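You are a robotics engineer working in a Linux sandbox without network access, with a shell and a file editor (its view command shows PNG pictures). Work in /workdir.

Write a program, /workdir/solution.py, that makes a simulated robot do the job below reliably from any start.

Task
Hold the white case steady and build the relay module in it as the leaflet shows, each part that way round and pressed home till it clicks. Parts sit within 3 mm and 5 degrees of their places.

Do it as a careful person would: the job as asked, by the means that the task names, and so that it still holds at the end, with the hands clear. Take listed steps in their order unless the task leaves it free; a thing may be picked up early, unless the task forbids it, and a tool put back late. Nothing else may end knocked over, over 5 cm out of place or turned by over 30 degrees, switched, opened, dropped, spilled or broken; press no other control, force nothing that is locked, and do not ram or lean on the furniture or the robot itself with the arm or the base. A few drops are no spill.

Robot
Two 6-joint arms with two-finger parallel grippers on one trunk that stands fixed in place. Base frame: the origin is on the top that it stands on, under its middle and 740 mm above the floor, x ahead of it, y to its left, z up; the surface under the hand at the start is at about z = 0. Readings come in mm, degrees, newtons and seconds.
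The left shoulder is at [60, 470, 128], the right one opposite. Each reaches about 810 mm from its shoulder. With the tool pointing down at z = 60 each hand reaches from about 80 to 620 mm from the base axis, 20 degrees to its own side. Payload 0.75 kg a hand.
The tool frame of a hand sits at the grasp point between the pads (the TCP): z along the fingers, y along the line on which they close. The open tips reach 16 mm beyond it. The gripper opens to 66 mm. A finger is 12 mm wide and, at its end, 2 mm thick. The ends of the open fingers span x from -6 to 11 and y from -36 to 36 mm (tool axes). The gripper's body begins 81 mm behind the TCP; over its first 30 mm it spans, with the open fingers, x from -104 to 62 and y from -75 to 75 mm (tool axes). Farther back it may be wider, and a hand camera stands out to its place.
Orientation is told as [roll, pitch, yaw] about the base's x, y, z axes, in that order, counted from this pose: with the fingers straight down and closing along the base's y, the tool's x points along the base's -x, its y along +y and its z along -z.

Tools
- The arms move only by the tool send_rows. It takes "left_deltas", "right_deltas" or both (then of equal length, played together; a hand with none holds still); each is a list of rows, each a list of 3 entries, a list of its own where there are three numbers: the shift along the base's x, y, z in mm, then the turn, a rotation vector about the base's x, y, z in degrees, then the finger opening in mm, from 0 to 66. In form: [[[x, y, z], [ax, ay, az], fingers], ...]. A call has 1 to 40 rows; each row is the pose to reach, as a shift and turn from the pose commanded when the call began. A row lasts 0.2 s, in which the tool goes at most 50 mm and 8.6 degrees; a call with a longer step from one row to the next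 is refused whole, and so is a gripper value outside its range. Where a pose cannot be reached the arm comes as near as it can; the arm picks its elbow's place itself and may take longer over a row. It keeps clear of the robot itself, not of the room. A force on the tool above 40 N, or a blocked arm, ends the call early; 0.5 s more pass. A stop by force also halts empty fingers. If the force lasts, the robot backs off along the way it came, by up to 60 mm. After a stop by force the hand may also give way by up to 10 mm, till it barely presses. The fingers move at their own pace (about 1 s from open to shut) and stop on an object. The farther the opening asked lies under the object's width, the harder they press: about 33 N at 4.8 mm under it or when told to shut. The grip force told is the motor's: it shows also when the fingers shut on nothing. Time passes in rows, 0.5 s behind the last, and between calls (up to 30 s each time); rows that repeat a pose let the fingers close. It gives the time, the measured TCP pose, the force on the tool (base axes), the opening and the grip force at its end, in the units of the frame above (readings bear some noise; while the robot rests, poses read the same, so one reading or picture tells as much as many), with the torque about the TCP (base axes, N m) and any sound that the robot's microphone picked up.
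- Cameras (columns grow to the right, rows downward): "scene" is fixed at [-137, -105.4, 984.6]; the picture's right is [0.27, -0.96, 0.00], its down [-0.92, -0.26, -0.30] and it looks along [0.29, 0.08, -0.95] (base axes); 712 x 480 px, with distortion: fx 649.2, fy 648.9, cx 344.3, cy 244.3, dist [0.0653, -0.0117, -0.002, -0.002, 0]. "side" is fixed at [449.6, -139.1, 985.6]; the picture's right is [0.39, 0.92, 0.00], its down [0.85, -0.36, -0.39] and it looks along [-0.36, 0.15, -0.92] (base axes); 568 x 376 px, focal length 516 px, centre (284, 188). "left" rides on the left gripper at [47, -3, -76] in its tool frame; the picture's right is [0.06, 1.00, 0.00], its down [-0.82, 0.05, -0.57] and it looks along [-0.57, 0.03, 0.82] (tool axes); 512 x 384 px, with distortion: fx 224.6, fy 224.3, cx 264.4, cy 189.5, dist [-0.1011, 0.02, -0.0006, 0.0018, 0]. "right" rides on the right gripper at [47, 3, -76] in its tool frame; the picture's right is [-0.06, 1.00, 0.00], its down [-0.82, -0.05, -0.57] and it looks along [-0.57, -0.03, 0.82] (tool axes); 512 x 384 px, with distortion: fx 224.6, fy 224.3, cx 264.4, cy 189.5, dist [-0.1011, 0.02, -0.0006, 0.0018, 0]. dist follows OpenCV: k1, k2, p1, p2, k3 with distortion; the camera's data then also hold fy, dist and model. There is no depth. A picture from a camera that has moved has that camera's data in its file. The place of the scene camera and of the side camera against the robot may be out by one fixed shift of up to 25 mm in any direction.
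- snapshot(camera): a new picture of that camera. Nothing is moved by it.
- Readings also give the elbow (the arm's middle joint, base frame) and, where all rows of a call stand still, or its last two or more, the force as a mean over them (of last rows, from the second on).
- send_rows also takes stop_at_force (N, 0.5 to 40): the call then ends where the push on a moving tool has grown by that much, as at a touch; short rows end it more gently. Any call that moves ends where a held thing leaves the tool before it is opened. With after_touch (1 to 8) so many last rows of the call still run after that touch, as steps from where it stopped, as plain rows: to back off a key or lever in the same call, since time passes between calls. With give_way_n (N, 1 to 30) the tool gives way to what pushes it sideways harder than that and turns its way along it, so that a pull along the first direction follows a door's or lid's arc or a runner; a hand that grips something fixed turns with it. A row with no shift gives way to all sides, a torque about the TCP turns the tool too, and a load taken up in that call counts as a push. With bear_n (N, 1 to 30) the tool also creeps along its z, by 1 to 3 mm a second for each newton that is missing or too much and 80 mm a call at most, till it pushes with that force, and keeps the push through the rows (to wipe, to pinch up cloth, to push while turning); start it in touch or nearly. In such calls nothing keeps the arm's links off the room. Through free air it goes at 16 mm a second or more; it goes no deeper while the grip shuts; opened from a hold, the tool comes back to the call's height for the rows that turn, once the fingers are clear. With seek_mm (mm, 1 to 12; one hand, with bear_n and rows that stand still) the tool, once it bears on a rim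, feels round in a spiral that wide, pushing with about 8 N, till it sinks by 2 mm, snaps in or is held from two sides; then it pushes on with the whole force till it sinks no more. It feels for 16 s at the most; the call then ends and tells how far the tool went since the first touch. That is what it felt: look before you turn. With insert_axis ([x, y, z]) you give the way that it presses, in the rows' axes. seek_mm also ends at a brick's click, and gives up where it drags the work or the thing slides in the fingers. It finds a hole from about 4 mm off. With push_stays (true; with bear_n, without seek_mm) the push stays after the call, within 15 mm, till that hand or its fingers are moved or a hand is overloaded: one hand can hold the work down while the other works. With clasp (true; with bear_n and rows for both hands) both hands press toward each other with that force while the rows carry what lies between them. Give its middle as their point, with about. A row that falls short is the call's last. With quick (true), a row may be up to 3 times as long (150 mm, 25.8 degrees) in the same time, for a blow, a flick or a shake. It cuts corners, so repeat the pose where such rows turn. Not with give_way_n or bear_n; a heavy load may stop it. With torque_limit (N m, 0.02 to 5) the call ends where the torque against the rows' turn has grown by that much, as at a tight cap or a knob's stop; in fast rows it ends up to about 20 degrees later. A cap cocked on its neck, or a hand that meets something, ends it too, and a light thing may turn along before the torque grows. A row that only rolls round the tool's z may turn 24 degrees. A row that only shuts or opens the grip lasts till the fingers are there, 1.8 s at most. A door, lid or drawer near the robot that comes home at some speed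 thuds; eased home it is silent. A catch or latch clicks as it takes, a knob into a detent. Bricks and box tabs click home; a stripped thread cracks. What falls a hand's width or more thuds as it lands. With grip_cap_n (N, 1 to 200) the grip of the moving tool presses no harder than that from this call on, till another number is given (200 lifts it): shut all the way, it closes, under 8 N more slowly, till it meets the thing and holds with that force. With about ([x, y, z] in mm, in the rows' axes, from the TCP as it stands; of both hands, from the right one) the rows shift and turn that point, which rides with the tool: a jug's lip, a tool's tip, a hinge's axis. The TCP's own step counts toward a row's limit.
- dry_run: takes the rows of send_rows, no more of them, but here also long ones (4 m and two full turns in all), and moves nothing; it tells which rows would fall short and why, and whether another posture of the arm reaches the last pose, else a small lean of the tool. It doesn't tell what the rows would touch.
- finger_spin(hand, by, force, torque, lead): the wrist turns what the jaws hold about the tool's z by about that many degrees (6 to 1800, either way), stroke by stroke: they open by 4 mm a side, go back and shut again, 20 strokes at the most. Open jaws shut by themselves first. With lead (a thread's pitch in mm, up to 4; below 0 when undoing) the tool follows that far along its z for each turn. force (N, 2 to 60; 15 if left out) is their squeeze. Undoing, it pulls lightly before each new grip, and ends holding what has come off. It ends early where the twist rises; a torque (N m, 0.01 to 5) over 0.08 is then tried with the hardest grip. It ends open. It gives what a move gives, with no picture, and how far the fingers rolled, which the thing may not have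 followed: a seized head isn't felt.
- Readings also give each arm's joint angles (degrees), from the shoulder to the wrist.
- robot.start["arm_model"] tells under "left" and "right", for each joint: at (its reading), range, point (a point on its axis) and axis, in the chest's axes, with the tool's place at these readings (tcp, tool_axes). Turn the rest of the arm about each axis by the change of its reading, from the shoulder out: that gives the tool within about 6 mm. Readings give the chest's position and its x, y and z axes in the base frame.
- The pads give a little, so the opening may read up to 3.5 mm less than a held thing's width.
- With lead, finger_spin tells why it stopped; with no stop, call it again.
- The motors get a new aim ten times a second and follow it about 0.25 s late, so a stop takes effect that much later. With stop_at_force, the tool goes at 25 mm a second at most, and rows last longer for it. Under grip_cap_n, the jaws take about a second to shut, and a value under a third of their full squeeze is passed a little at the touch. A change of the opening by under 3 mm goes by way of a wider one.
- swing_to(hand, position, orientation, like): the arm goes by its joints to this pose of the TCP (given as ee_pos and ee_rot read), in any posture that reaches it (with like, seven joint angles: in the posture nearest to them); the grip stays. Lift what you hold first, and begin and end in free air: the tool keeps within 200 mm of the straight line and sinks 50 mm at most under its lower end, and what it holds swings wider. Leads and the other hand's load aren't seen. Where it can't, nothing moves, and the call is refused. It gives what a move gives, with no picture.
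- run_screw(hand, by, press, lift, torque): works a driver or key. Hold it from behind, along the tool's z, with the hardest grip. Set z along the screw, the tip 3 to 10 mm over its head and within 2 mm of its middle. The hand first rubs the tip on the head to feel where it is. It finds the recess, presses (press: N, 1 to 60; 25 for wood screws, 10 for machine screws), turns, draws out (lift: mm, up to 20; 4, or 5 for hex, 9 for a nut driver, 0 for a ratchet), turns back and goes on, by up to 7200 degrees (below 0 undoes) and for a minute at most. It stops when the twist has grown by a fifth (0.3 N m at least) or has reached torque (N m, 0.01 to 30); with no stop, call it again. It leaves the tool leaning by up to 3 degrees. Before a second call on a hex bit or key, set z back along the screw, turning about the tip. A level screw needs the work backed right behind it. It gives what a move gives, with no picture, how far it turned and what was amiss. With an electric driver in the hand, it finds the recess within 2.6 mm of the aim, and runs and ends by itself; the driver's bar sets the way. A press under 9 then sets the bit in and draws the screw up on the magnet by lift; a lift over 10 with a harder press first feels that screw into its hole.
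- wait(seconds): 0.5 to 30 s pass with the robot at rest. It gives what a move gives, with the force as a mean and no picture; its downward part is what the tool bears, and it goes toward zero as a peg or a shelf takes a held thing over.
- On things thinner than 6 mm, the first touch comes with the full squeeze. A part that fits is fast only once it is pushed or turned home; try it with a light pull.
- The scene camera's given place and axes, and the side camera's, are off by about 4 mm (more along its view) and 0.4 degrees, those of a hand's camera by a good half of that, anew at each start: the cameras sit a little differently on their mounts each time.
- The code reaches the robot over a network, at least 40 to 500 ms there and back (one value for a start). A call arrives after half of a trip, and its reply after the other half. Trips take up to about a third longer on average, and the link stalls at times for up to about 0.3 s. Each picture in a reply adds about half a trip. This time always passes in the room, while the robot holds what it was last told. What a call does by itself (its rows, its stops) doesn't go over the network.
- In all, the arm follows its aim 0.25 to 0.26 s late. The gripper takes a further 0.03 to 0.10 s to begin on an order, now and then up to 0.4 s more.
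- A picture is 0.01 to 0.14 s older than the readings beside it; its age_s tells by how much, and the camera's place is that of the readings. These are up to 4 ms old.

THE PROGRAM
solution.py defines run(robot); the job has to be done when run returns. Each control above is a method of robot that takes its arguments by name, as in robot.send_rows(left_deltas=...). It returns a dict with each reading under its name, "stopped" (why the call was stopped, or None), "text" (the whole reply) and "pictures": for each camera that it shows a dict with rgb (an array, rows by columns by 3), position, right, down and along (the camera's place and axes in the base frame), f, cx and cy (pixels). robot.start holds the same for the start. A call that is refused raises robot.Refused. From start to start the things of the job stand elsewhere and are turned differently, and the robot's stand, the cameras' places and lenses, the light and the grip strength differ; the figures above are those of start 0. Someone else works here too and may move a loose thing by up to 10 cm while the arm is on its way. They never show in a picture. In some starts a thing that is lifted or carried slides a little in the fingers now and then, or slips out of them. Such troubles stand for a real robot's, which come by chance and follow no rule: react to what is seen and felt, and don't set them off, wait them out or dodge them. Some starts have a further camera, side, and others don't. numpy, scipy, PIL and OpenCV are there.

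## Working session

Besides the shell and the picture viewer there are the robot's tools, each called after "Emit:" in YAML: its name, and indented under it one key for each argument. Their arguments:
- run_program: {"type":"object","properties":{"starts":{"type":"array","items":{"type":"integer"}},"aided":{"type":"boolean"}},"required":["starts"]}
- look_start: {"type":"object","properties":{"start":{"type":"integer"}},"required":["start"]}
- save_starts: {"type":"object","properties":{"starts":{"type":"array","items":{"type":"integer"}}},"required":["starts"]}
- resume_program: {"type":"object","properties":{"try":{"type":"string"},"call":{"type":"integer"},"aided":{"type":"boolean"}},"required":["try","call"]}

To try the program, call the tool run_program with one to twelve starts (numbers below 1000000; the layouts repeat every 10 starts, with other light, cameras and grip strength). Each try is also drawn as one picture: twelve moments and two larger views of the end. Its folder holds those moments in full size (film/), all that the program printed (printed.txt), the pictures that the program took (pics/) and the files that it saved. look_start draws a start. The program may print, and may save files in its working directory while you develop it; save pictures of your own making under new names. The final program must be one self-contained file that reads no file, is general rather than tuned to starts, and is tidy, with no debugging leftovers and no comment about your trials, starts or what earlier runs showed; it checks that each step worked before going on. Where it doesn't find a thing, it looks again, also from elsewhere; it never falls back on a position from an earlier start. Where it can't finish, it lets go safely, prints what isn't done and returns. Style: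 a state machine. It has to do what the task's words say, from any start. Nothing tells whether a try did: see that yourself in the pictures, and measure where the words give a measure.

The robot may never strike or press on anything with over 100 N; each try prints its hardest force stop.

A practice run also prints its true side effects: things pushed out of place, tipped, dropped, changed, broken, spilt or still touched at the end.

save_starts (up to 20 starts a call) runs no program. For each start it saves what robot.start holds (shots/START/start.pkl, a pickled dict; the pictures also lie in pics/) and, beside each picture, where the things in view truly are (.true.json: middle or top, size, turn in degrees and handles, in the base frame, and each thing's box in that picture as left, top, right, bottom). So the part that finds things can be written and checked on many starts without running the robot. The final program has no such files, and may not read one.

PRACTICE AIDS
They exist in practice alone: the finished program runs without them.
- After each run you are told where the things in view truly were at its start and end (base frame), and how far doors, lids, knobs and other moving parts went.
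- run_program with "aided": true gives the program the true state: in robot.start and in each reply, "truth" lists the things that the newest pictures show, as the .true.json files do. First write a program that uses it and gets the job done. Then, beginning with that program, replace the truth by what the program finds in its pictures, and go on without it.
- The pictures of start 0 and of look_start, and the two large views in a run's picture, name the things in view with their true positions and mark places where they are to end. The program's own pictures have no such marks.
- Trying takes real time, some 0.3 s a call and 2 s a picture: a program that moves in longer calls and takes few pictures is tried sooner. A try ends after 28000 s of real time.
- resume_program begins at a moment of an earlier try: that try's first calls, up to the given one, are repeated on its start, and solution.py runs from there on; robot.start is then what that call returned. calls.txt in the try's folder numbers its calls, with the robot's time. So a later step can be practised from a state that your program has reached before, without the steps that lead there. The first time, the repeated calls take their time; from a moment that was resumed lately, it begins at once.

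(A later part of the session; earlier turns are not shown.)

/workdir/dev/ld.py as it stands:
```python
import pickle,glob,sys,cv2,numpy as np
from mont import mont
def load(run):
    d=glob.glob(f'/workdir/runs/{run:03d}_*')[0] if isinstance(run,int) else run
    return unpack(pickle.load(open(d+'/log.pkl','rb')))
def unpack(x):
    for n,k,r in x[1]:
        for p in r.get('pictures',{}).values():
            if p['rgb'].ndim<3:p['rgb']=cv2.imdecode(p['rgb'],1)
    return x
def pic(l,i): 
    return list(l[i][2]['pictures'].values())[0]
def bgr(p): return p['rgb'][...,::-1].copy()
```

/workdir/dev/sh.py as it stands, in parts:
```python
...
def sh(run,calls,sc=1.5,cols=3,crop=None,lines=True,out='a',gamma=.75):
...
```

Emit:
run_program:
  starts: [100,101,102,103,104,105,106,107,108,109]
  aided: false

```text
start 100: the program ran to its end; ended at 1170 s after 810 calls; force stops 0; side effects: none; picture: runs/058_start100/film.png
truly, at the start (base frame, mm): white module case middle [167.0, 38.0, 7.0], turned -64.0 degrees; green relay board middle [55.0, 281.0, 28.0], turned -89.0 degrees; orange relay middle [203.0, -155.0, 21.0], turned -76.0 degrees; blue relay middle [226.0, -248.0, 21.0], turned -76.0 degrees; blue relay middle [215.0, -201.0, 21.0], turned -76.0 degrees; orange relay middle [238.0, -295.0, 21.0], turned -76.0 degrees; silver converter module middle [155.0, -208.0, 20.0], turned -76.0 degrees; red radio module middle [144.0, -165.0, 22.0], turned -76.0 degrees; yellow fuse middle [164.0, -245.0, 19.0], turned -76.0 degrees; grey module hood middle [224.0, 262.0, 24.0], turned -103.0 degrees; black display middle [178.0, -303.0, 15.0], turned -76.0 degrees; green terminal plug middle [-67.0, -113.0, 7.0], turned -80.0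 degrees; green terminal plug middle [64.0, -202.0, 7.0], turned -64.0 degrees; green terminal plug middle [-2.0, -259.0, 7.0], turned 53.0 degrees; green terminal plug middle [-30.0, -343.0, 7.0], turned 121.0 degrees; leaflet middle [384.0, 120.0, 133.0], turned -90.0 degrees
truly, at the end (base frame, mm): white module case middle [166.0, 7.0, 7.0], turned -76.0 degrees; green relay board middle [166.0, 7.0, 24.0], turned -76.0 degrees; orange relay middle [151.0, 68.0, 28.0], turned -76.0 degrees; blue relay middle [159.0, 35.0, 28.0], turned -76.0 degrees; blue relay middle [155.0, 51.0, 28.0], turned -76.0 degrees; orange relay middle [163.0, 18.0, 28.0], turned -76.0 degrees; silver converter module middle [172.0, -19.0, 27.0], turned -76.0 degrees; red radio module middle [177.0, -38.0, 29.0], turned -76.0 degrees; yellow fuse middle [181.0, -54.0, 26.0], turned -76.0 degrees; grey module hood middle [166.0, 7.0, 34.0], turned -76.0 degrees; black display middle [175.0, -28.0, 61.0], turned -76.0 degrees; green terminal plug middle [128.0, -39.0, 22.0], turned -76.0 degrees; green terminal plug middle [111.0, 30.0, 22.0], turned -77.0 degrees; green terminal plug middle [221.0, -17.0, 22.0], turned 104.0 degrees; green terminal plug middle [204.0, 54.0, 22.0], turned 104.0 degrees; leaflet middle [384.0, 120.0, 133.0], turned -90.0 degrees
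{'back right plug': 66.4892719914989}
no side
PRESS: the plug 1 did not click home
ALIGN: dropped
hunt 663 plug 3 [268.  68.] (0, None, array([269.5,  69.4,   6.4])) []
The module is built.
real 1528s cpu 111s

start 101: the program ran to its end; ended at 1431 s after 998 calls; force stops 0; side effects: none; picture: runs/058_start101/film.png
truly, at the start (base frame, mm): white module case middle [111.0, 19.0, 7.0], turned -93.0 degrees; green relay board middle [9.0, 252.0, 28.0], turned -63.0 degrees; orange relay middle [268.0, -165.0, 21.0], turned -114.0 degrees; blue relay middle [230.0, -253.0, 21.0], turned -114.0 degrees; blue relay middle [249.0, -209.0, 21.0], turned -114.0 degrees; orange relay middle [210.0, -297.0, 21.0], turned -114.0 degrees; silver converter module middle [197.0, -178.0, 20.0], turned -114.0 degrees; red radio module middle [215.0, -138.0, 22.0], turned -114.0 degrees; yellow fuse middle [182.0, -213.0, 19.0], turned -114.0 degrees; grey module hood middle [244.0, 174.0, 24.0], turned -58.0 degrees; black display middle [158.0, -268.0, 15.0], turned -114.0 degrees; green terminal plug middle [90.0, -140.0, 7.0], turned -64.0 degrees; green terminal plug middle [62.0, -232.0, 7.0], turned -96.0 degrees; green terminal plug middle [-9.0, -142.0, 7.0], turned 118.0 degrees; green terminal plug middle [65.0, -286.0, 7.0], turned 66.0 degrees; leaflet middle [455.0, -50.0, 133.0], turned -87.0 degrees
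truly, at the end (base frame, mm): white module case middle [156.0, 20.0, 7.0], turned -93.0 degrees; green relay board middle [156.0, 20.0, 24.0], turned -93.0 degrees; grey module hood middle [156.0, 20.0, 34.0], turned -93.0 degrees; black display middle [155.0, -16.0, 61.0], turned -93.0 degrees; green terminal plug middle [206.0, 54.0, 22.0], turned 87.0 degrees; green terminal plug middle [107.0, -13.0, 22.0], turned -92.0 degrees; green terminal plug middle [203.0, -19.0, 22.0], turned 87.0 degrees; green terminal plug middle [111.0, 58.0, 22.0], turned -93.0 degrees; parts holder middle [214.0, -221.0, 6.0], turned -113.0 degrees; carton of rail clips middle [520.0, 455.0, 28.0], turned -86.0 degrees; plate rest middle [9.0, 252.0, 6.0], turned -63.0 degrees; leaflet middle [455.0, -50.0, 133.0], turned -87.0 degrees; carton of type plates middle [530.0, -395.0, 25.0], turned -95.0 degrees
{'back right plug': 108.72794075071619}
ALIGN: dropped
hunt 838 plug 3 [262.  24.] (3, None, array([270. ,  32.1,  12.9])) []
righting plug 3 3 left 16 y180p-50 [292.9 142.6   6.4  59.5 -75.   59.5] 0s
hunt 868 plug 3 [283.2 123.2] (0, None, array([288.6, 129.7,   6.4])) []
The module is built.
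real 1686s cpu 127s

start 102: the program ran to its end; ended at 1024 s after 569 calls; force stops 0; side effects: none; picture: runs/058_start102/film.png
truly, at the start (base frame, mm): white module case middle [181.0, 22.0, 7.0], turned -56.0 degrees; green relay board middle [48.0, 278.0, 28.0], turned -118.0 degrees; orange relay middle [315.0, -244.0, 21.0], turned -125.0 degrees; blue relay middle [261.0, -323.0, 21.0], turned -125.0 degrees; blue relay middle [288.0, -283.0, 21.0], turned -125.0 degrees; orange relay middle [233.0, -362.0, 21.0], turned -125.0 degrees; silver converter module middle [243.0, -243.0, 20.0], turned -125.0 degrees; red radio module middle [268.0, -206.0, 22.0], turned -125.0 degrees; yellow fuse middle [222.0, -274.0, 19.0], turned -125.0 degrees; grey module hood middle [224.0, 274.0, 24.0], turned -69.0 degrees; black display middle [187.0, -323.0, 15.0], turned -125.0 degrees; green terminal plug middle [102.0, -156.0, 7.0], turned -121.0 degrees; green terminal plug middle [33.0, -155.0, 7.0], turned -121.0 degrees; green terminal plug middle [66.0, -216.0, 7.0], turned 101.0 degrees; green terminal plug middle [56.0, -278.0, 7.0], turned 55.0 degrees; leaflet middle [465.0, 107.0, 133.0], turned -106.0 degrees
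truly, at the end (base frame, mm): white module case middle [181.0, 22.0, 7.0], turned -56.0 degrees; green relay board middle [48.0, 278.0, 28.0], turned -118.0 degrees; orange relay middle [315.0, -244.0, 21.0], turned -125.0 degrees; blue relay middle [261.0, -323.0, 21.0], turned -125.0 degrees; blue relay middle [288.0, -283.0, 21.0], turned -125.0 degrees; orange relay middle [233.0, -362.0, 21.0], turned -125.0 degrees; silver converter module middle [243.0, -243.0, 20.0], turned -125.0 degrees; red radio module middle [268.0, -206.0, 22.0], turned -125.0 degrees; yellow fuse middle [222.0, -274.0, 19.0], turned -125.0 degrees; grey module hood middle [224.0, 274.0, 24.0], turned -69.0 degrees; black display middle [187.0, -323.0, 15.0], turned -125.0 degrees; green terminal plug middle [102.0, -156.0, 7.0], turned -121.0 degrees; green terminal plug middle [33.0, -155.0, 7.0], turned -121.0 degrees; green terminal plug middle [66.0, -216.0, 7.0], turned 101.0 degrees; green terminal plug middle [56.0, -278.0, 7.0], turned 55.0 degrees; parts holder middle [251.0, -287.0, 6.0], turned -125.0 degrees
{'back right plug': 109.39634756225551}
FIND: the case is nowhere to be seen
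FIND: the case is nowhere to be seen
FIND: the case is nowhere to be seen
FIND: the case is nowhere to be seen
FIND: the case is nowhere to be seen
FIND: the case is nowhere to be seen
FIND: the case is nowhere to be seen
FIND: the case is nowhere to be seen
FIND: the case is nowhere to be seen
FIND: the case is nowhere to be seen
FIND: the case is nowhere to be seen
Not done: board, orange relay 1, blue relay 1, blue relay 2, orange relay 2, converter, fuse, radio, hood, display, front left plug, front right plug, back right plug, back left plug
real 763s cpu 153s

start 103: the program ran to its end; ended at 1422 s after 1035 calls; force stops 0; side effects: none; picture: runs/058_start103/film.png
truly, at the start (base frame, mm): white module case middle [194.0, 22.0, 7.0], turned -101.0 degrees; green relay board middle [45.0, 249.0, 28.0], turned -95.0 degrees; orange relay middle [246.0, -148.0, 21.0], turned -68.0 degrees; blue relay middle [282.0, -238.0, 21.0], turned -68.0 degrees; blue relay middle [264.0, -193.0, 21.0], turned -68.0 degrees; orange relay middle [300.0, -282.0, 21.0], turned -68.0 degrees; silver converter module middle [205.0, -208.0, 20.0], turned -68.0 degrees; red radio module middle [189.0, -167.0, 22.0], turned -68.0 degrees; yellow fuse middle [220.0, -243.0, 19.0], turned -68.0 degrees; grey module hood middle [197.0, 290.0, 24.0], turned -122.0 degrees; black display middle [242.0, -299.0, 15.0], turned -68.0 degrees; green terminal plug middle [96.0, -48.0, 7.0], turned -71.0 degrees; green terminal plug middle [64.0, -191.0, 7.0], turned -108.0 degrees; green terminal plug middle [26.0, -252.0, 7.0], turned 74.0 degrees; green terminal plug middle [122.0, -367.0, 7.0], turned 80.0 degrees; leaflet middle [491.0, 94.0, 133.0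], turned -93.0 degrees
truly, at the end (base frame, mm): white module case middle [185.0, 27.0, 7.0], turned -115.0 degrees; green relay board middle [185.0, 27.0, 24.0], turned -115.0 degrees; orange relay middle [212.0, 84.0, 28.0], turned -115.0 degrees; blue relay middle [198.0, 53.0, 28.0], turned -115.0 degrees; blue relay middle [205.0, 69.0, 28.0], turned -115.0 degrees; orange relay middle [190.0, 38.0, 28.0], turned -115.0 degrees; silver converter module middle [174.0, 3.0, 27.0], turned -115.0 degrees; red radio module middle [165.0, -14.0, 29.0], turned -116.0 degrees; yellow fuse middle [158.0, -30.0, 26.0], turned -115.0 degrees; grey module hood middle [185.0, 27.0, 34.0], turned -115.0 degrees; black display middle [170.0, -5.0, 61.0], turned -115.0 degrees; green terminal plug middle [127.0, 15.0, 22.0], turned -115.0 degrees; green terminal plug middle [213.0, -26.0, 22.0], turned 65.0 degrees; green terminal plug middle [157.0, 80.0, 22.0], turned -115.0 degrees; green terminal plug middle [244.0, 39.0, 23.0], turned 67.0 degrees; parts holder middle [248.0, -226.0, 6.0], turned -68.0 degrees
{'front right plug': 77.75759731356708}
no side
ALIGN: dropped
hunt 661 plug 2 [ 67.2 114.8] (5, None, array([ 68. , 115.6,   6.4])) []
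righting plug 2 5 left 16 y0p36 [  85.   126.    12.9 -104.8  -37.1 -104.8] 0s
hunt 691 plug 2 [ 90.8 131.2] (3, None, array([ 93.3, 131.6,  12.9])) []
righting plug 2 3 left 16 y0p-0 [ 90.  130.    0.    0.    0.   39.8] 1s
hunt 724 plug 2 [ 89.2 126. ] (3, None, array([ 89.7, 127.2,  12.9])) []
righting plug 2 3 left 16 y180p-50 [  80.1  121.7    6.4 -104.1  -37.9 -104.1] 0s
hunt 752 plug 2 [ 88.8 128. ] (0, None, array([ 91.2, 129. ,   6.4])) []
MAKE_ROOM: the plug 3 is not where it was
The module is built.
real 1611s cpu 143s

start 104: the program ran to its end; ended at 1135 s after 721 calls; force stops 0; side effects: none; picture: runs/058_start104/film.png
truly, at the start (base frame, mm): white module case middle [156.0, 26.0, 7.0], turned -56.0 degrees; green relay board middle [-6.0, 260.0, 28.0], turned -69.0 degrees; orange relay middle [210.0, -179.0, 21.0], turned -79.0 degrees; blue relay middle [228.0, -273.0, 21.0], turned -79.0 degrees; blue relay middle [219.0, -226.0, 21.0], turned -79.0 degrees; orange relay middle [237.0, -320.0, 21.0], turned -79.0 degrees; silver converter module middle [158.0, -230.0, 20.0], turned -79.0 degrees; red radio module middle [150.0, -186.0, 22.0], turned -79.0 degrees; yellow fuse middle [165.0, -267.0, 19.0], turned -79.0 degrees; grey module hood middle [216.0, 321.0, 24.0], turned -109.0 degrees; black display middle [177.0, -326.0, 15.0], turned -79.0 degrees; green terminal plug middle [-14.0, -90.0, 7.0], turned -114.0 degrees; green terminal plug middle [20.0, -154.0, 7.0], turned -116.0 degrees; green terminal plug middle [-40.0, -235.0, 7.0], turned 71.0 degrees; green terminal plug middle [8.0, -229.0, 7.0], turned 117.0 degrees; leaflet middle [420.0, 60.0, 133.0], turned -97.0 degrees
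truly, at the end (base frame, mm): white module case middle [190.0, 7.0, 7.0], turned -75.0 degrees; green relay board middle [190.0, 7.0, 24.0], turned -75.0 degrees; orange relay middle [174.0, 68.0, 28.0], turned -75.0 degrees; blue relay middle [183.0, 35.0, 28.0], turned -75.0 degrees; blue relay middle [178.0, 52.0, 28.0], turned -75.0 degrees; orange relay middle [187.0, 19.0, 28.0], turned -75.0 degrees; silver converter module middle [197.0, -19.0, 27.0], turned 105.0 degrees; red radio module middle [202.0, -37.0, 29.0], turned -75.0 degrees; yellow fuse middle [206.0, -54.0, 26.0], turned -75.0 degrees; grey module hood middle [190.0, 7.0, 34.0], turned -75.0 degrees; black display middle [200.0, -27.0, 61.0], turned -75.0 degrees; green terminal plug middle [227.0, 55.0, 22.0], turned 105.0 degrees; green terminal plug middle [246.0, -15.0, 22.0], turned 105.0 degrees; green terminal plug middle [154.0, -40.0, 22.0], turned -75.0 degrees; green terminal plug middle [135.0, 30.0, 22.0], turned -76.0 degrees; parts holder middle [193.0, -258.0, 6.0], turned -80.0 degrees
{'converter': 119.40958390413498}
no side
ALIGN: dropped
hunt 214 converter [ 171.2 -126. ] (0, None, array([ 169.7, -124.9,   14.3])) []
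The module is built.
real 1411s cpu 86s

start 105: the program ran to its end; ended at 1656 s after 914 calls; force stops 0; side effects: none; picture: runs/058_start105/film.png
truly, at the start (base frame, mm): white module case middle [142.0, 18.0, 7.0], turned -109.0 degrees; green relay board middle [17.0, 268.0, 28.0], turned -78.0 degrees; orange relay middle [209.0, -173.0, 21.0], turned -99.0 degrees; blue relay middle [195.0, -268.0, 21.0], turned -99.0 degrees; blue relay middle [202.0, -220.0, 21.0], turned -99.0 degrees; orange relay middle [187.0, -315.0, 21.0], turned -99.0 degrees; silver converter module middle [144.0, -203.0, 20.0], turned -99.0 degrees; red radio module middle [151.0, -160.0, 22.0], turned -99.0 degrees; yellow fuse middle [138.0, -241.0, 19.0], turned -99.0 degrees; grey module hood middle [150.0, 275.0, 24.0], turned -103.0 degrees; black display middle [129.0, -300.0, 15.0], turned -99.0 degrees; green terminal plug middle [-26.0, -162.0, 7.0], turned -80.0 degrees; green terminal plug middle [17.0, -161.0, 7.0], turned -89.0 degrees; green terminal plug middle [-23.0, -214.0, 7.0], turned 75.0 degrees; green terminal plug middle [25.0, -211.0, 7.0], turned 109.0 degrees; leaflet middle [388.0, 60.0, 133.0], turned -82.0 degrees
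truly, at the end (base frame, mm): white module case middle [148.0, 26.0, 7.0], turned -110.0 degrees; green relay board middle [148.0, 26.0, 24.0], turned -110.0 degrees; grey module hood middle [148.0, 26.0, 34.0], turned -110.0 degrees; black display middle [135.0, -8.0, 61.0], turned -110.0 degrees; green terminal plug middle [116.0, 76.0, 22.0], turned -110.0 degrees; green terminal plug middle [180.0, -25.0, 22.0], turned 70.0 degrees; green terminal plug middle [205.0, 43.0, 22.0], turned 70.0 degrees; green terminal plug middle [91.0, 9.0, 22.0], turned -110.0 degrees; parts holder middle [170.0, -241.0, 6.0], turned -99.0 degrees; leaflet middle [388.0, 60.0, 133.0], turned -82.0 degrees; carton of rail clips middle [520.0, 455.0, 28.0], turned -86.0 degrees; plate rest middle [17.0, 268.0, 6.0], turned -78.0 degrees; carton of type plates middle [530.0, -395.0, 25.0], turned -95.0 degrees
{'back right plug': 77.27414424469725}
ALIGN: the plug 1 would not line up
ALIGN: dropped
hunt 690 plug 3 [243.6  85.2] (3, None, array([241.4,  94.7,  12.9])) []
righting plug 3 3 left 16 y180p-0 [ 190.   230.     0.    -0.    -0.  -179.4] 0s
hunt 718 plug 3 [187.2 226. ] (3, None, array([188. , 228.9,  12.9])) []
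righting plug 3 3 left 16 y0p-0 [190.  230.    0.    0.    0.   86.6] 0s
hunt 746 plug 3 [191.6 227.6] (3, None, array([190.1, 227.7,  12.9])) []
righting plug 3 3 left 8 y0p40 [ 128.8  223.5    6.4 -110.2  -29.8 -110.2] 2s
hunt 784 plug 3 [138. 228.] (0, None, array([140.4, 231.1,   6.4])) []
The module is built.
real 1932s cpu 168s

start 106: the program ran to its end; ended at 1274 s after 3079 calls; force stops 0; side effects: none; picture: runs/058_start106/film.png
truly, at the start (base frame, mm): white module case middle [187.0, 30.0, 7.0], turned -67.0 degrees; green relay board middle [-15.0, 231.0, 28.0], turned -110.0 degrees; orange relay middle [266.0, -163.0, 21.0], turned -88.0 degrees; blue relay middle [269.0, -259.0, 21.0], turned -88.0 degrees; blue relay middle [267.0, -211.0, 21.0], turned -88.0 degrees; orange relay middle [270.0, -307.0, 21.0], turned -88.0 degrees; silver converter module middle [207.0, -205.0, 20.0], turned -88.0 degrees; red radio module middle [206.0, -161.0, 22.0], turned -88.0 degrees; yellow fuse middle [208.0, -243.0, 19.0], turned -88.0 degrees; grey module hood middle [196.0, 259.0, 24.0], turned -121.0 degrees; black display middle [210.0, -303.0, 15.0], turned -88.0 degrees; green terminal plug middle [89.0, -126.0, 7.0], turned -95.0 degrees; green terminal plug middle [42.0, -226.0, 7.0], turned -57.0 degrees; green terminal plug middle [7.0, -300.0, 7.0], turned 81.0 degrees; green terminal plug middle [-43.0, -245.0, 7.0], turned 82.0 degrees; leaflet middle [445.0, -12.0, 133.0], turned -97.0 degrees
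truly, at the end (base frame, mm): white module case middle [185.0, 16.0, 7.0], turned -69.0 degrees; green relay board middle [185.0, 16.0, 24.0], turned -69.0 degrees; orange relay middle [162.0, 75.0, 28.0], turned -69.0 degrees; blue relay middle [174.0, 43.0, 28.0], turned -69.0 degrees; blue relay middle [168.0, 59.0, 28.0], turned -69.0 degrees; orange relay middle [180.0, 27.0, 28.0], turned -69.0 degrees; silver converter module middle [194.0, -9.0, 27.0], turned -69.0 degrees; red radio module middle [203.0, -164.0, 22.0], turned -88.0 degrees; yellow fuse middle [113.0, -129.0, 11.0], turned -93.0 degrees; grey module hood middle [196.0, 259.0, 24.0], turned -121.0 degrees; black display middle [208.0, -306.0, 15.0], turned -88.0 degrees; green terminal plug middle [80.0, -126.0, 7.0], turned -94.0 degrees; green terminal plug middle [42.0, -226.0, 7.0], turned -57.0 degrees; green terminal plug middle [7.0, -300.0, 7.0], turned 81.0 degrees; green terminal plug middle [-43.0, -245.0, 7.0], turned 82.0 degrees; parts holder middle [237.0, -239.0, 6.0], turned -88.0 degrees
{'fuse': 122.36901692441353}
no side
ALIGN: dropped
hunt 239 fuse [ 103.6 -124.4] (0, None, array([ 110.5, -123.8,   13.8])) []
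PICK: the fuse is not where it was
hunt 597 fuse [ 106.  -125.2] (0, None, array([ 109.8, -125. ,   13.7])) []
PICK: the fuse is not where it was
hunt 956 fuse [ 106.4 -126. ] (0, None, array([ 110.5, -126. ,   13.8])) []
PICK: the fuse is not where it was
hunt 1307 fuse [ 105.6 -125.2] (0, None, array([ 110.2, -124.7,   13.7])) []
PICK: the fuse is not where it was
hunt 1646 fuse [ 104. -126.] (0, None, array([ 109.9, -125.7,   13.8])) []
PICK: the fuse is not where it was
hunt 1987 fuse [ 105.2 -126. ] (0, None, array([ 111.1, -125.2,   13.8])) []
PICK: the fuse is not where it was
hunt 2322 fuse [ 106.8 -126. ] (0, None, array([ 111. , -125.6,   13.7])) []
PICK: the fuse is not where it was
hunt 2683 fuse [ 106.8 -126. ] (0, None, array([ 110.5, -125.1,   13.8])) []
PICK: the fuse is not where it was
hunt 3070 fuse [ 104.4 -125.2] (4, None, array([ 109.7, -125.9,   11. ])) []
STAND_UP: there is no room to stand the fuse up
STAND_UP: there is no room to stand the fuse up
Not done: fuse, radio, hood, display, front left plug, front right plug, back right plug, back left plug
real 1314s cpu 169s

start 107: the program ran to its end; ended at 1733 s after 1310 calls; force stops 0; side effects: none; picture: runs/058_start107/film.png
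truly, at the start (base frame, mm): white module case middle [186.0, 52.0, 7.0], turned -104.0 degrees; green relay board middle [55.0, 269.0, 28.0], turned -105.0 degrees; orange relay middle [228.0, -158.0, 21.0], turned -93.0 degrees; blue relay middle [223.0, -254.0, 21.0], turned -93.0 degrees; blue relay middle [225.0, -206.0, 21.0], turned -93.0 degrees; orange relay middle [220.0, -302.0, 21.0], turned -93.0 degrees; silver converter module middle [166.0, -195.0, 20.0], turned -93.0 degrees; red radio module middle [168.0, -151.0, 22.0], turned -93.0 degrees; yellow fuse middle [164.0, -233.0, 19.0], turned -93.0 degrees; grey module hood middle [215.0, 304.0, 24.0], turned -112.0 degrees; black display middle [161.0, -293.0, 15.0], turned -93.0 degrees; green terminal plug middle [73.0, -49.0, 7.0], turned -82.0 degrees; green terminal plug middle [55.0, -133.0, 7.0], turned -63.0 degrees; green terminal plug middle [72.0, -283.0, 7.0], turned 78.0 degrees; green terminal plug middle [69.0, -201.0, 7.0], turned 122.0 degrees; leaflet middle [431.0, 11.0, 133.0], turned -105.0 degrees
truly, at the end (base frame, mm): white module case middle [185.0, 54.0, 7.0], turned -114.0 degrees; green relay board middle [185.0, 54.0, 24.0], turned -114.0 degrees; grey module hood middle [185.0, 54.0, 34.0], turned -114.0 degrees; black display middle [170.0, 21.0, 61.0], turned -114.0 degrees; green terminal plug middle [126.0, 40.0, 22.0], turned -113.0 degrees; green terminal plug middle [243.0, 67.0, 22.0], turned 66.0 degrees; green terminal plug middle [214.0, 1.0, 22.0], turned 66.0 degrees; green terminal plug middle [155.0, 106.0, 22.0], turned -115.0 degrees; parts holder middle [196.0, -229.0, 6.0], turned -93.0 degrees; plate rest middle [55.0, 269.0, 6.0], turned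 -105.0 degrees; carton of rail clips middle [520.0, 455.0, 28.0], turned -86.0 degrees; leaflet middle [431.0, 11.0, 133.0], turned -105.0 degrees; carton of type plates middle [530.0, -395.0, 25.0], turned -95.0 degrees
{'back right plug': 120.25910603052225}
RELAY: the plug 1 is not where it was
ALIGN: the case is not where it was
ALIGN: the plug 1 has slid in the fingers
ALIGN: dropped
hunt 1161 plug 2 [217.2 -50.8] (0, None, array([222.3, -41.9,   6.4])) []
The module is built.
real 1942s cpu 148s

start 108: the program ran to its end; ended at 1603 s after 1180 calls; force stops 0; side effects: none; picture: runs/058_start108/film.png
truly, at the start (base frame, mm): white module case middle [174.0, -5.0, 7.0], turned -90.0 degrees; green relay board middle [61.0, 297.0, 28.0], turned -71.0 degrees; orange relay middle [262.0, -177.0, 21.0], turned -87.0 degrees; blue relay middle [268.0, -272.0, 21.0], turned -87.0 degrees; blue relay middle [265.0, -224.0, 21.0], turned -87.0 degrees; orange relay middle [271.0, -320.0, 21.0], turned -87.0 degrees; silver converter module middle [204.0, -220.0, 20.0], turned -87.0 degrees; red radio module middle [202.0, -176.0, 22.0], turned -87.0 degrees; yellow fuse middle [207.0, -258.0, 19.0], turned -87.0 degrees; grey module hood middle [193.0, 270.0, 24.0], turned -103.0 degrees; black display middle [210.0, -318.0, 15.0], turned -87.0 degrees; green terminal plug middle [-9.0, -127.0, 7.0], turned -65.0 degrees; green terminal plug middle [79.0, -178.0, 7.0], turned -126.0 degrees; green terminal plug middle [18.0, -224.0, 7.0], turned 79.0 degrees; green terminal plug middle [4.0, -292.0, 7.0], turned 78.0 degrees; leaflet middle [486.0, 7.0, 133.0], turned -79.0 degrees
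truly, at the end (base frame, mm): white module case middle [160.0, -3.0, 7.0], turned -92.0 degrees; green relay board middle [160.0, -3.0, 24.0], turned -92.0 degrees; grey module hood middle [160.0, -3.0, 34.0], turned -91.0 degrees; black display middle [159.0, -39.0, 61.0], turned -92.0 degrees; green terminal plug middle [209.0, 31.0, 22.0], turned 88.0 degrees; green terminal plug middle [113.0, 34.0, 22.0], turned -93.0 degrees; green terminal plug middle [112.0, -38.0, 22.0], turned -91.0 degrees; green terminal plug middle [207.0, -41.0, 22.0], turned 88.0 degrees; parts holder middle [238.0, -251.0, 6.0], turned -87.0 degrees; plate rest middle [61.0, 297.0, 6.0], turned -71.0 degrees; carton of rail clips middle [570.0, 455.0, 28.0], turned -86.0 degrees; leaflet middle [486.0, 7.0, 133.0], turned -79.0 degrees; carton of type plates middle [580.0, -395.0, 25.0], turned -95.0 degrees
{'back right plug': 89.34460052535262}
ALIGN: dropped
hunt 729 plug 3 [ 232.8 -128. ] (5, None, array([ 234.8, -128.7,    6.4])) []
righting plug 3 5 right 16 y90p-0 [  90.  -130.     0.    -0.    -0.  -155.2] 0s
hunt 758 plug 3 [410.8  74.8] None []
hunt 764 plug 3 [394.4 123.2] None []
hunt 770 plug 3 [  90. -130.] (5, None, array([  88.3, -129.3,    6.4])) []
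righting plug 3 5 right 16 y180p-50 [  95.7 -127.    12.9   22.1  -88.    22.1] 0s
hunt 800 plug 3 [416.4 107.6] None []
hunt 806 plug 3 [  95.7 -127. ] (3, None, array([  86.5, -129.9,   12.9])) []
righting plug 3 3 right 16 y180p-50 [ 101.  -123.2    6.4   24.9  -87.5   24.9] 0s
hunt 836 plug 3 [409.6  74.8] None []
hunt 842 plug 3 [399.2 121.6] None []
hunt 848 plug 3 [ 101.  -123.2] (5, None, array([  86.9, -130.5,    6.4])) []
righting plug 3 5 right 16 y180p-50 [  95.4 -126.5   12.9   25.5  -87.4   25.5] 0s
hunt 878 plug 3 [409.2  74. ] None []
hunt 884 plug 3 [  95.4 -126.5] (3, None, array([  87.4, -130. ,   12.9])) []
righting plug 3 3 right 16 y0p-0 [  90.  -130.     0.    -0.    -0.  -174.5] 0s
hunt 912 plug 3 [391.6 120.8] None []
hunt 918 plug 3 [410.8  74.8] None []
hunt 924 plug 3 [  90. -130.] (3, None, array([  88.2, -130.7,   12.9])) []
righting plug 3 3 right 16 y0p40 [ 100.6 -122.6    6.4   27.3  -87.    27.3] 2s
hunt 963 plug 3 [407.2  73.2] None []
hunt 969 plug 3 [412.8 -90.8] None []
hunt 975 plug 3 [ 100.6 -122.6] (0, None, array([  87.9, -129. ,    6.4])) []
The module is built.
real 1869s cpu 262s

start 109: the program ran to its end; ended at 591 s after 329 calls; force stops 0; side effects: none; picture: runs/058_start109/film.png
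truly, at the start (base frame, mm): white module case middle [162.0, 31.0, 7.0], turned -122.0 degrees; green relay board middle [50.0, 249.0, 28.0], turned -98.0 degrees; orange relay middle [267.0, -208.0, 21.0], turned -99.0 degrees; blue relay middle [251.0, -302.0, 21.0], turned -99.0 degrees; blue relay middle [259.0, -255.0, 21.0], turned -99.0 degrees; orange relay middle [244.0, -350.0, 21.0], turned -99.0 degrees; silver converter module middle [201.0, -237.0, 20.0], turned -99.0 degrees; red radio module middle [208.0, -194.0, 22.0], turned -99.0 degrees; yellow fuse middle [195.0, -275.0, 19.0], turned -99.0 degrees; grey module hood middle [276.0, 300.0, 24.0], turned -79.0 degrees; black display middle [185.0, -334.0, 15.0], turned -99.0 degrees; green terminal plug middle [93.0, -120.0, 7.0], turned -98.0 degrees; green terminal plug middle [153.0, -136.0, 7.0], turned -73.0 degrees; green terminal plug middle [123.0, -206.0, 7.0], turned 103.0 degrees; green terminal plug middle [90.0, -254.0, 7.0], turned 70.0 degrees; leaflet middle [511.0, 85.0, 133.0], turned -87.0 degrees
truly, at the end (base frame, mm): white module case middle [163.0, 34.0, 7.0], turned -122.0 degrees; green relay board middle [163.0, 34.0, 24.0], turned -122.0 degrees; orange relay middle [196.0, 87.0, 28.0], turned -122.0 degrees; blue relay middle [178.0, 58.0, 28.0], turned -122.0 degrees; blue relay middle [187.0, 73.0, 28.0], turned -122.0 degrees; orange relay middle [170.0, 44.0, 28.0], turned -122.0 degrees; silver converter module middle [291.0, 121.0, 15.0], turned -50.0 degrees; red radio module middle [204.0, -197.0, 22.0], turned -100.0 degrees; yellow fuse middle [190.0, -278.0, 19.0], turned -100.0 degrees; grey module hood middle [276.0, 300.0, 24.0], turned -79.0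 degrees; black display middle [180.0, -337.0, 15.0], turned -100.0 degrees; green terminal plug middle [93.0, -120.0, 7.0], turned -98.0 degrees; green terminal plug middle [153.0, -136.0, 7.0], turned -73.0 degrees; green terminal plug middle [123.0, -206.0, 7.0], turned 103.0 degrees; green terminal plug middle [90.0, -254.0, 7.0], turned 70.0 degrees; parts holder middle [223.0, -278.0, 6.0], turned -100.0 degrees
{'converter': 76.176772686644}
no side
ALIGN: dropped
hunt 241 converter [-114.8  -17.2] None []
hunt 247 converter [-67.2 277.2] None []
hunt 253 converter [ 205.8 -160. ] None []
hunt 255 converter [190.   0.] None []
hunt 257 converter [190. 170.] None []
hunt 263 converter [ 190. -300.] None []
hunt 269 converter [190. 310.] None []
hunt 275 converter [60.  0.] None []
hunt 281 converter [  60. -150.] None []
hunt 283 converter [ 60. 170.] None []
hunt 289 converter [  60. -300.] (2, 'tray', array([ 182.4, -347.1,   19.5])) []
STAND_UP: there is no room to stand the converter up
STAND_UP: there is no room to stand the converter up
STAND_UP: there is no room to stand the converter up
STAND_UP: there is no room to stand the converter up
STAND_UP: there is no room to stand the converter up
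STAND_UP: there is no room to stand the converter up
STAND_UP: there is no room to stand the converter up
STAND_UP: there is no room to stand the converter up
STAND_UP: there is no room to stand the converter up
STAND_UP: there is no room to stand the converter up
Not done: converter, fuse, radio, hood, display, front left plug, front right plug, back right plug, back left plug
real 644s cpu 88s
```

```bash
cd /workdir; head -70 runs/058_start102/trace.txt; ls runs/058_start102 runs/058_start102/pics | head -40; cat dev/sh.py
```

```text
{'back right plug': 109.39634756225551}
CK 6 (6) FIND board 6s
   rate 8 scene leaflet q 0.79 sup 0.91 at [478. 119.   4.] -107 tilt 2.2
   rate 8 scene leaflet q 0.25 sup 0.40 at [512. 139.   1.] -120 tilt 4.8
   rate 8 scene leaflet q 0.15 sup 0.24 at [516.  96.  -4.] -78 tilt 3.7
   rate 8 side leaflet q 0.69 sup 0.84 at [479. 117.   3.] -108 tilt 1.7
   rate 8 side leaflet q 0.18 sup 0.23 at [489. 107.   1.] -93 tilt 0.8
   rate 8 side leaflet q 0.26 sup 0.34 at [510. 225.  -2.] -118 tilt 1.4
   rate 8 scene tray q 0.70 sup 0.81 at [ 263. -273.   -0.] -125 tilt 0.5
   rate 8 scene tray q 0.15 sup 0.52 at [ 265. -276.    1.] 54 tilt 6.4
   rate 8 side tray q 0.68 sup 0.82 at [ 267. -265.   -2.] -125 tilt 0.3
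   rate 8 side tray q 0.08 sup 0.45 at [ 272. -264.   -1.] 55 tilt 0.8
   rate 8 side tray q 0.64 sup 0.82 at [ 265. -266.   -1.] -125 tilt 0.4
   rate 8 side tray q 0.09 sup 0.45 at [ 271. -265.    0.] 55 tilt 1.0
   rate 10 right tray q 0.72 sup 0.83 at [ 260. -282.   -1.] -128 tilt 2.9
   rate 10 right tray q 0.13 sup 0.47 at [ 262. -285.   -1.] 52 tilt 5.6
   rate 10 scene case q 0.57 sup 0.63 at [186.  30.   1.] -56 tilt 0.8
   rate 10 scene case q 0.39 sup 0.61 at [186.  30.   2.] 124 tilt 1.5
   rate 10 scene case q 0.13 sup 0.22 at [249. 292.   2.] -76 tilt 1.1
   rate 10 scene case q 0.10 sup 0.16 at [232. 285.   2.] -82 tilt 0.3
   rate 10 side case q 0.85 sup 0.92 at [188.  32.  -2.] -55 tilt 1.3
   rate 10 side case q 0.55 sup 0.90 at [189.  33.  -2.] 125 tilt 1.4
   rate 10 side case q 0.50 sup 0.83 at [191.  33.  -3.] 137 tilt 7.2
   rate 10 side case q 0.71 sup 0.82 at [191.  33.  -4.] -44 tilt 7.0
   rate 10 side case q 0.51 sup 0.83 at [191.  35.  -4.] 136 tilt 7.1
   rate 10 side case q 0.20 sup 0.29 at [268. 322. -10.] 54 tilt 3.4
   rate 14 right case q 0.25 sup 0.35 at [177.   6.   3.] 28 tilt 2.6
   rate 14 right case q 0.15 sup 0.39 at [175.   7.   4.] -152 tilt 4.7
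   rate 24 right case q 0.14 sup 0.19 at [174.   1.   0.] 18 tilt 3.7
   rate 24 right case q 0.17 sup 0.22 at [163.   3.   4.] 3 tilt 2.3
   rate 24 right case q 0.09 sup 0.20 at [-90. -79.  14.] -80 tilt 2.7
   rate 32 left case q 0.03 sup 0.05 at [80. 45. -5.] -48 tilt 0.2
   rate 32 left case q 0.07 sup 0.11 at [93. 30.  8.] 121 tilt 2.3
   rate 32 left case q 0.03 sup 0.05 at [93. 35.  6.] -92 tilt 1.5
   rate 34 right case q 0.02 sup 0.04 at [-111. -128.   -2.] 67 tilt 0.8
   rate 34 right case q 0.02 sup 0.04 at [-106. -123.    1.] 103 tilt 1.2
   rate 34 right case q 0.06 sup 0.12 at [-103.  -57.    0.] -94 tilt 0.9
   rate 34 right case q 0.02 sup 0.04 at [-124. -130.   -2.] 59 tilt 0.7
   rate 34 right case q 0.03 sup 0.05 at [-111.  -52.    2.] -119 tilt 0.8
   rate 38 right case q 0.02 sup 0.03 at [-117. -238.    2.] 56 tilt 1.0
   rate 38 right case q 0.01 sup 0.02 at [-121. -239.    3.] 51 tilt 0.6
   rate 38 right case q 0.05 sup 0.11 at [-145. -371.   -1.] -8 tilt 2.8
   rate 42 left case q 0.03 sup 0.06 at [255.  60.  -5.] 68 tilt 0.6
   rate 42 left case q 0.02 sup 0.05 at [247.  42.   4.] 64 tilt 1.3
   rate 42 left case q 0.04 sup 0.08 at [250.  61. -10.] 32 tilt 0.5
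   rate 42 left case q 0.02 sup 0.05 at [239.  61.   0.] 79 tilt 0.5
   rate 50 left case q 0.02 sup 0.04 at [279. 374.   4.] -14 tilt 0.7
FIND: the case is nowhere to be seen
CK 50 (50) RECOVER board 128s
CK 55 (55) CHOOSE board 130s
CK 55 (55) FIND board 130s
   rate 59 scene case q 0.55 sup 0.63 at [186.  30.   1.] -56 tilt 0.9
   rate 59 scene case q 0.39 sup 0.61 at [186.  30.   2.] 124 tilt 1.6
   rate 59 scene case q 0.12 sup 0.22 at [251. 293.   3.] -78 tilt 0.5
   rate 59 side case q 0.84 sup 0.92 at [188.  33.  -2.] -55 tilt 1.3
   rate 59 side case q 0.54 sup 0.90 at [189.  33.  -2.] 125 tilt 1.4
   rate 59 side case q 0.49 sup 0.82 at [190.  34.  -3.] 137 tilt 7.2
   rate 59 side case q 0.69 sup 0.82 at [191.  34.  -4.] -44 tilt 7.2
   rate 59 side case q 0.50 sup 0.83 at [191.  35.  -4.] 136 tilt 7.3
   rate 59 side case q 0.26 sup 0.41 at [269. 286.  -8.] 50 tilt 2.7
   rate 59 side case q 0.21 sup 0.39 at [272. 286.  -0.] -129 tilt 5.5
   rate 65 right case q 0.18 sup 0.29 at [203.   6.   3.] -45 tilt 6.1
   rate 65 right case q 0.16 sup 0.23 at [178.   2.  -5.] 29 tilt 1.3
   rate 65 right case q 0.15 sup 0.20 at [178.   1.  -4.] 7 tilt 2.5
   rate 65 right case q 0.13 sup 0.19 at [188.   0.  -9.] 40 tilt 5.0
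   rate 71 left case q 0.09 sup 0.21 at [208. 202. -11.] 91 tilt 2.2
   rate 71 left case q 0.08 sup 0.16 at [196. 221.  -0.] -122 tilt 1.3
   rate 75 right case q 0.12 sup 0.17 at [184.   0.  -7.] 12 tilt 3.4
   rate 75 right case q 0.07 sup 0.16 at [-86. -85.   9.] -76 tilt 2.2
   rate 75 right case q 0.16 sup 0.32 at [-96. -79.   7.] -91 tilt 3.3
runs/058_start102:
calls.txt
ck_101.pkl
ck_106.pkl
ck_152.pkl
ck_157.pkl
ck_203.pkl
ck_208.pkl
ck_254.pkl
ck_259.pkl
ck_305.pkl
ck_311.pkl
ck_357.pkl
ck_362.pkl
ck_408.pkl
ck_414.pkl
ck_460.pkl
ck_465.pkl
ck_50.pkl
ck_511.pkl
ck_516.pkl
ck_55.pkl
ck_562.pkl
ck_567.pkl
ck_6.pkl
film
film.png
log.pkl
notes.pkl
pics
printed.txt
solution.py
trace.txt

runs/058_start102/pics:
000_left.json
000_left.png
000_right.json
000_right.png
000_scene.json
"""python sh.py run call... : overlays of the fits made in those pictures"""
from ld import *
import os
def sh(run,calls,sc=1.5,cols=3,crop=None,lines=True,out='a',gamma=.75):
    d=sorted(glob.glob(f'/workdir/runs/{run}*'))[0];s,l=load(d);N=pickle.load(open(d+'/notes.pkl','rb'));ims=[]
    for c in calls:
        o=cv2.resize((255*(bgr(pic(l,c-1))/255)**gamma).astype(np.uint8),None,fx=sc,fy=sc,interpolation=cv2.INTER_CUBIC)
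        for n in N:
            if n.get('call')==c-1 and lines:
                for p,q,w in zip(n['a'].astype(float),n['b'].astype(float),n['w']):cv2.line(o,tuple(np.round(((p+.5)*sc-.5)*16).astype(int)),tuple(np.round(((q+.5)*sc-.5)*16).astype(int)),(0,255,255) if w>.45 else (0,0,255),1,cv2.LINE_AA,4)
        if crop:o=o[int(crop[1]*sc):int(crop[3]*sc),int(crop[0]*sc):int(crop[2]*sc)]
        ims.append(o)
    cv2.imwrite(f'/workdir/v/{out}.png',mont(ims,cols,1,calls))
if __name__=='__main__':
    kw=dict(a.split('=') for a in sys.argv[2:] if '=' in a)
    sh(sys.argv[1],[int(a) for a in sys.argv[2:] if '=' not in a],**{k:eval(v) for k,v in kw.items()})
```

```bash
cd /workdir/dev && python - <<'E'
from sh import *
sh('058_start102',[14,24,65,75],sc=1.3,cols=2,lines=False)
E
cat ../src/d_wsearch.py
```

```text
# ----------------------------------------------------------------------------
# Searching: a model's colours are tried all over the table.
# ----------------------------------------------------------------------------

FAMILIES = (('table',), ('white', 'fins', 'hood', 'silver', 'label', 'screen'), ('socket', 'tray', 'black'),
            ('pcb', 'header', 'plug'), ('band', 'blue'), ('key', 'red'), ('orange',), ('yellow',))
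FAMILY = np.array([next((k for k, names in enumerate(FAMILIES) if name in names), -1) for name in NAMES])


def soft(value, limit, width):
    return 0.5 + 0.5 * np.tanh((value - limit) / width)


class Colours:
    """How much each pixel of a view looks like each family of colours."""

    def __init__(self, view, covers, balls):
        self.view = view
        logs = np.log(cv2.GaussianBlur(view.rgb, (0, 0), 0.8) + 8)
        red, green = logs[..., 0] - logs[..., 2], logs[..., 1] - logs[..., 2]
        table = (red > -0.7) & (red < -0.14) & (green > -0.33) & (green < -0.02) & (logs[..., 2] > 4.4)
        if table.mean() > 0.02:
            logs += np.log(PALETTE[0] + 8) - np.median(logs[table], axis=0)
        light = logs.mean(axis=2) - np.log(PALETTE[0] + 8).mean()
        warmth, verdure = logs[..., 0] - logs[..., 2], logs[..., 1] - logs[..., ::2].mean(axis=2)
        warm, blue = soft(warmth, 0.3, 0.15), soft(-warmth, 0.68, 0.14)
        green = soft(verdure, 0.2, 0.07) * (1 - warm)
        plain = (1 - warm) * (1 - blue) * (1 - green)
        dark, lit, cool = soft(-light, 0.45, 0.15), soft(light, -0.9, 0.15), soft(-warmth, 0.235, 0.05)
        yellow, red = soft(verdure / np.maximum(warmth, 0.3), 0.26, 0.08), soft(-verdure, 0.09, 0.06)
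        bluish = soft(-warmth, 0.235 + 0.25 * np.clip(light, -0.4, 0), 0.05)
        self.maps = np.stack([plain * lit * bluish, plain * lit * (1 - cool), plain * dark, green, blue,
                              warm * red, warm * (1 - red) * (1 - yellow), warm * yellow], axis=2)
        self.maps[..., 5] = cv2.dilate(self.maps[..., 5], np.ones((5, 5), np.uint8))
        glare = cv2.dilate(soft(view.smooth.min(axis=2), 240, 8), np.ones((5, 5), np.uint8))
        self.maps = np.maximum(self.maps, 0.5 * glare[..., None])
        self.maps[self.covered(view.fingers + covers, balls)] = -1

    def for_stray(self, family, bodies):
        """A copy in which a part of one family may lie on any other colour; known bodies of that family are hidden."""
        other = copy.copy(self)
        own = self.maps[..., family] * (1 - self.maps[..., FAMILY[NAMES.index('black')]])
        other.maps = np.dstack([1 - own, self.maps[..., 1:]])
        other.maps[..., family] = own
        other.maps[(self.maps[..., 0] < 0) | self.covered(bodies, [], family)] = -1
        return other

    def covered(self, bodies, balls, family=None):
        view = self.view
        columns, rows = np.meshgrid(*[np.arange(2, side, 4.0) for side in view.size])
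        pixels = (np.c_[columns.ravel(), rows.ravel()] - view.centre) / view.focal
        flat = cv2.undistortPoints(pixels[:, None], np.eye(3), view.dist)[:, 0]
        depth, colour, _ = cast(bodies, np.zeros(3), unit(np.c_[flat, np.ones(len(flat))]))
        hit = np.isfinite(depth) if family is None else FAMILY[colour] == family
        hit = cv2.dilate(hit.reshape(rows.shape).astype(np.uint8), np.ones((3, 3), np.uint8))
        hidden = cv2.resize(hit, tuple(view.size), interpolation=cv2.INTER_NEAREST)
        for ball in balls:
            centre = apply(inverse(view.pose), ball[:3])
            if centre[2] > max(60, 0.6 * norm(centre[:2])):
                radius = int((ball[3] + 8) * view.focal[0] / centre[2])
                cv2.circle(hidden, tuple(int(value) for value in view.project(centre)), radius, 1, -1)
        hidden = hidden > 0
        hidden[[0, -1]] = hidden[:, [0, -1]] = True
        return hidden

    def scores(self, pattern, pose, shifts=np.zeros((1, 3)), doubt=0.07):
        """How well a pattern matches, and how much of it is in sight, for each shift of a pose in the camera's frame.

        doubt: what the hidden parts cost.
        """
        points, family, parts, shares = pattern
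        spots = self.view.project(apply(pose, points) + shifts[:, None])
        spots = np.clip(spots + 0.5, 0, self.view.size - 1).astype(np.int32)
        values = self.maps[spots[..., 1], spots[..., 0], family]
        in_sight = (values >= 0).astype(np.float32) @ parts
        matches, weights = np.maximum(values, 0) @ parts / (in_sight + 1e-6), in_sight * shares
        share, evidence = weights.sum(axis=1), (np.log(matches + 0.04) * weights).sum(axis=1)
        return np.exp((evidence - 0.07 - (doubt - 0.07) * (1 - share)) / (share + 0.06)), share


def is_wrong_side_up(view, pose):
    """Whether a plug's screws, which are less green than the rest, show on the wrong side of this pose."""
    facing = unit(inverse(pose)[:3, 3])[2]
    rows = np.array([[[x, y, 12.8 * (facing > 0)] for x in PLUG_POLES] for y in (-6.3, 1.0)])
    logs = np.log(view.sample(view.project(apply(pose, rows))) + 8)
    at_screws, beside = (logs[..., 1] - logs[..., ::2].mean(axis=2)).mean(axis=1)
    return abs(facing) > 0.3 and (at_screws < 0.7 * beside) != (facing > 0)


def pattern_of(group, eye, floor, count):
    """Points of a group, and of the table round its foot, as seen from eye.

    They fall into parts by colour and by side, and every part has to match.
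    """
    outline = np.concatenate([apply(place, shape.points) for shape, place in group])
    feet = eye[:2] + (outline[:, :2] - eye[:2]) * (eye[2] - floor) / np.maximum(eye[2] - outline[:, 2:], 60)
    low, high = np.clip([feet.min(axis=0), feet.max(axis=0)], -240, 240)
    spacing = np.sqrt(np.prod(np.maximum(high - low, 10)) / (8 * count))
    rim = int(np.clip(9 / spacing, 2, 9))
    xs, ys = np.meshgrid(*[np.arange(a - rim * spacing, b + rim * spacing, spacing) for a, b in zip(low, high)])
    ground = np.c_[xs.ravel(), ys.ravel(), np.full(xs.size, floor)]
    rays = unit(ground - eye)
    depth, colour, _ = cast(group, eye, rays)
    hit = np.isfinite(depth)
    points = np.where(hit[:, None], eye + rays * np.minimum(depth, 1e5)[:, None], ground)
    near = cv2.dilate(hit.reshape(xs.shape).astype(np.uint8), np.ones((2 * rim + 1,) * 2, np.uint8)).ravel() > 0
    near &= cKDTree(outline[outline[:, 2] < floor + 16]).query(points)[0] < np.where(hit, 80, 45)
    family, part = FAMILY[colour], 4 * FAMILY[colour]
    near &= family >= 0
    if not near.any():
        return np.zeros((0, 3)), np.zeros(0, int), np.zeros((0, 0)), np.zeros(0)
    for large in np.flatnonzero(np.bincount(family[near], minlength=1) > 0.15 * near.sum()):
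        own = points[near & (family == large), :2]
        x, y = ((points[:, :2] - own.mean(axis=0)) / (own.std(axis=0) + 1)).T
        part += (family == large) * (2 * (x > y) + (x > -y))
    kinds = np.unique(part[near])
    members = [np.flatnonzero(near & (part == kind)) for kind in kinds]
    roots = np.sqrt(np.bincount(family[near]))
    shares = np.maximum(roots / roots.sum(), np.minimum(0.05 * roots, 0.13))[kinds // 4]
    shares /= np.bincount(kinds // 4)[kinds // 4]
    shares /= shares.sum()
    random = np.random.default_rng(2)
    picks = [random.permutation(chosen)[:int(np.ceil(count * share))] for chosen, share in zip(members, shares)]
    parts = np.repeat(np.eye(len(picks), dtype=np.float32), [len(chosen) for chosen in picks], axis=0)
    picks = np.concatenate(picks)
    return points[picks], family[picks], parts / parts.sum(axis=0), shares


def grid_of(middle, reach, spacing):
    ticks = [np.arange(-(side // spacing), side // spacing + 1) * spacing for side in np.broadcast_to(reach, 2)]
    return np.array([[x, y, 0] for x in ticks[0] for y in ticks[1]]) + np.r_[middle, 0][:3]


def candidates(colours, group, base, middle, reach, yaws, count):
    """Likely poses of a group that lies like base, anywhere within reach of the middle."""
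    view, camera, eye = colours.view, inverse(colours.view.pose), colours.view.pose[:3, 3]
    size = norm(group[0][0].high[:2] - group[0][0].low[:2])
    spacing = np.clip(size / 14, 4, 12)
    group = [(shape, base @ place) for shape, place in group]

    def seen_at(spot, yaw, points):
        return pattern_of(group, apply(inverse(upright(*spot, yaw)), eye), 0, points)

    def swept(pattern, spots, yaw):
        return colours.scores(pattern, camera @ turn(z=yaw), spots @ camera[:3, :3].T, 0.6 if size < 80 else 0.4)[0]

    spots = grid_of(middle, reach, spacing)
    spots = spots[view.inside(view.project(apply(camera, spots)), -60)]
    if not len(spots):
        return []
    scores = np.array([swept(seen_at(spots.mean(axis=0), yaw, 80), spots, yaw) for yaw in yaws])
    found = []
    for _ in range(count):
        row, column = np.unravel_index(scores.argmax(), scores.shape)
        spot, yaw = spots[column], yaws[row]
        is_alike = (np.abs(wrapped(2 * (yaws - yaw))) < 50) | (size < 80)
        scores[np.ix_(is_alike, np.linalg.norm(spots - spot, axis=1) < max(size / 6, 18))] = 0
        for fineness in (2, 5):
            pattern, near = seen_at(spot, yaw, 240), grid_of(spot, 4.1 * spacing / fineness, spacing / fineness)
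            turns = yaw + np.arange(-3, 4) * 8 / fineness
            local = np.array([swept(pattern, near, turned) for turned in turns])
            row, column = np.unravel_index(local.argmax(), local.shape)
            spot, yaw = near[column], turns[row]
        found.append((float(local.max()), upright(*spot, yaw) @ base))
    return sorted(found, key=lambda pair: -pair[0])
```

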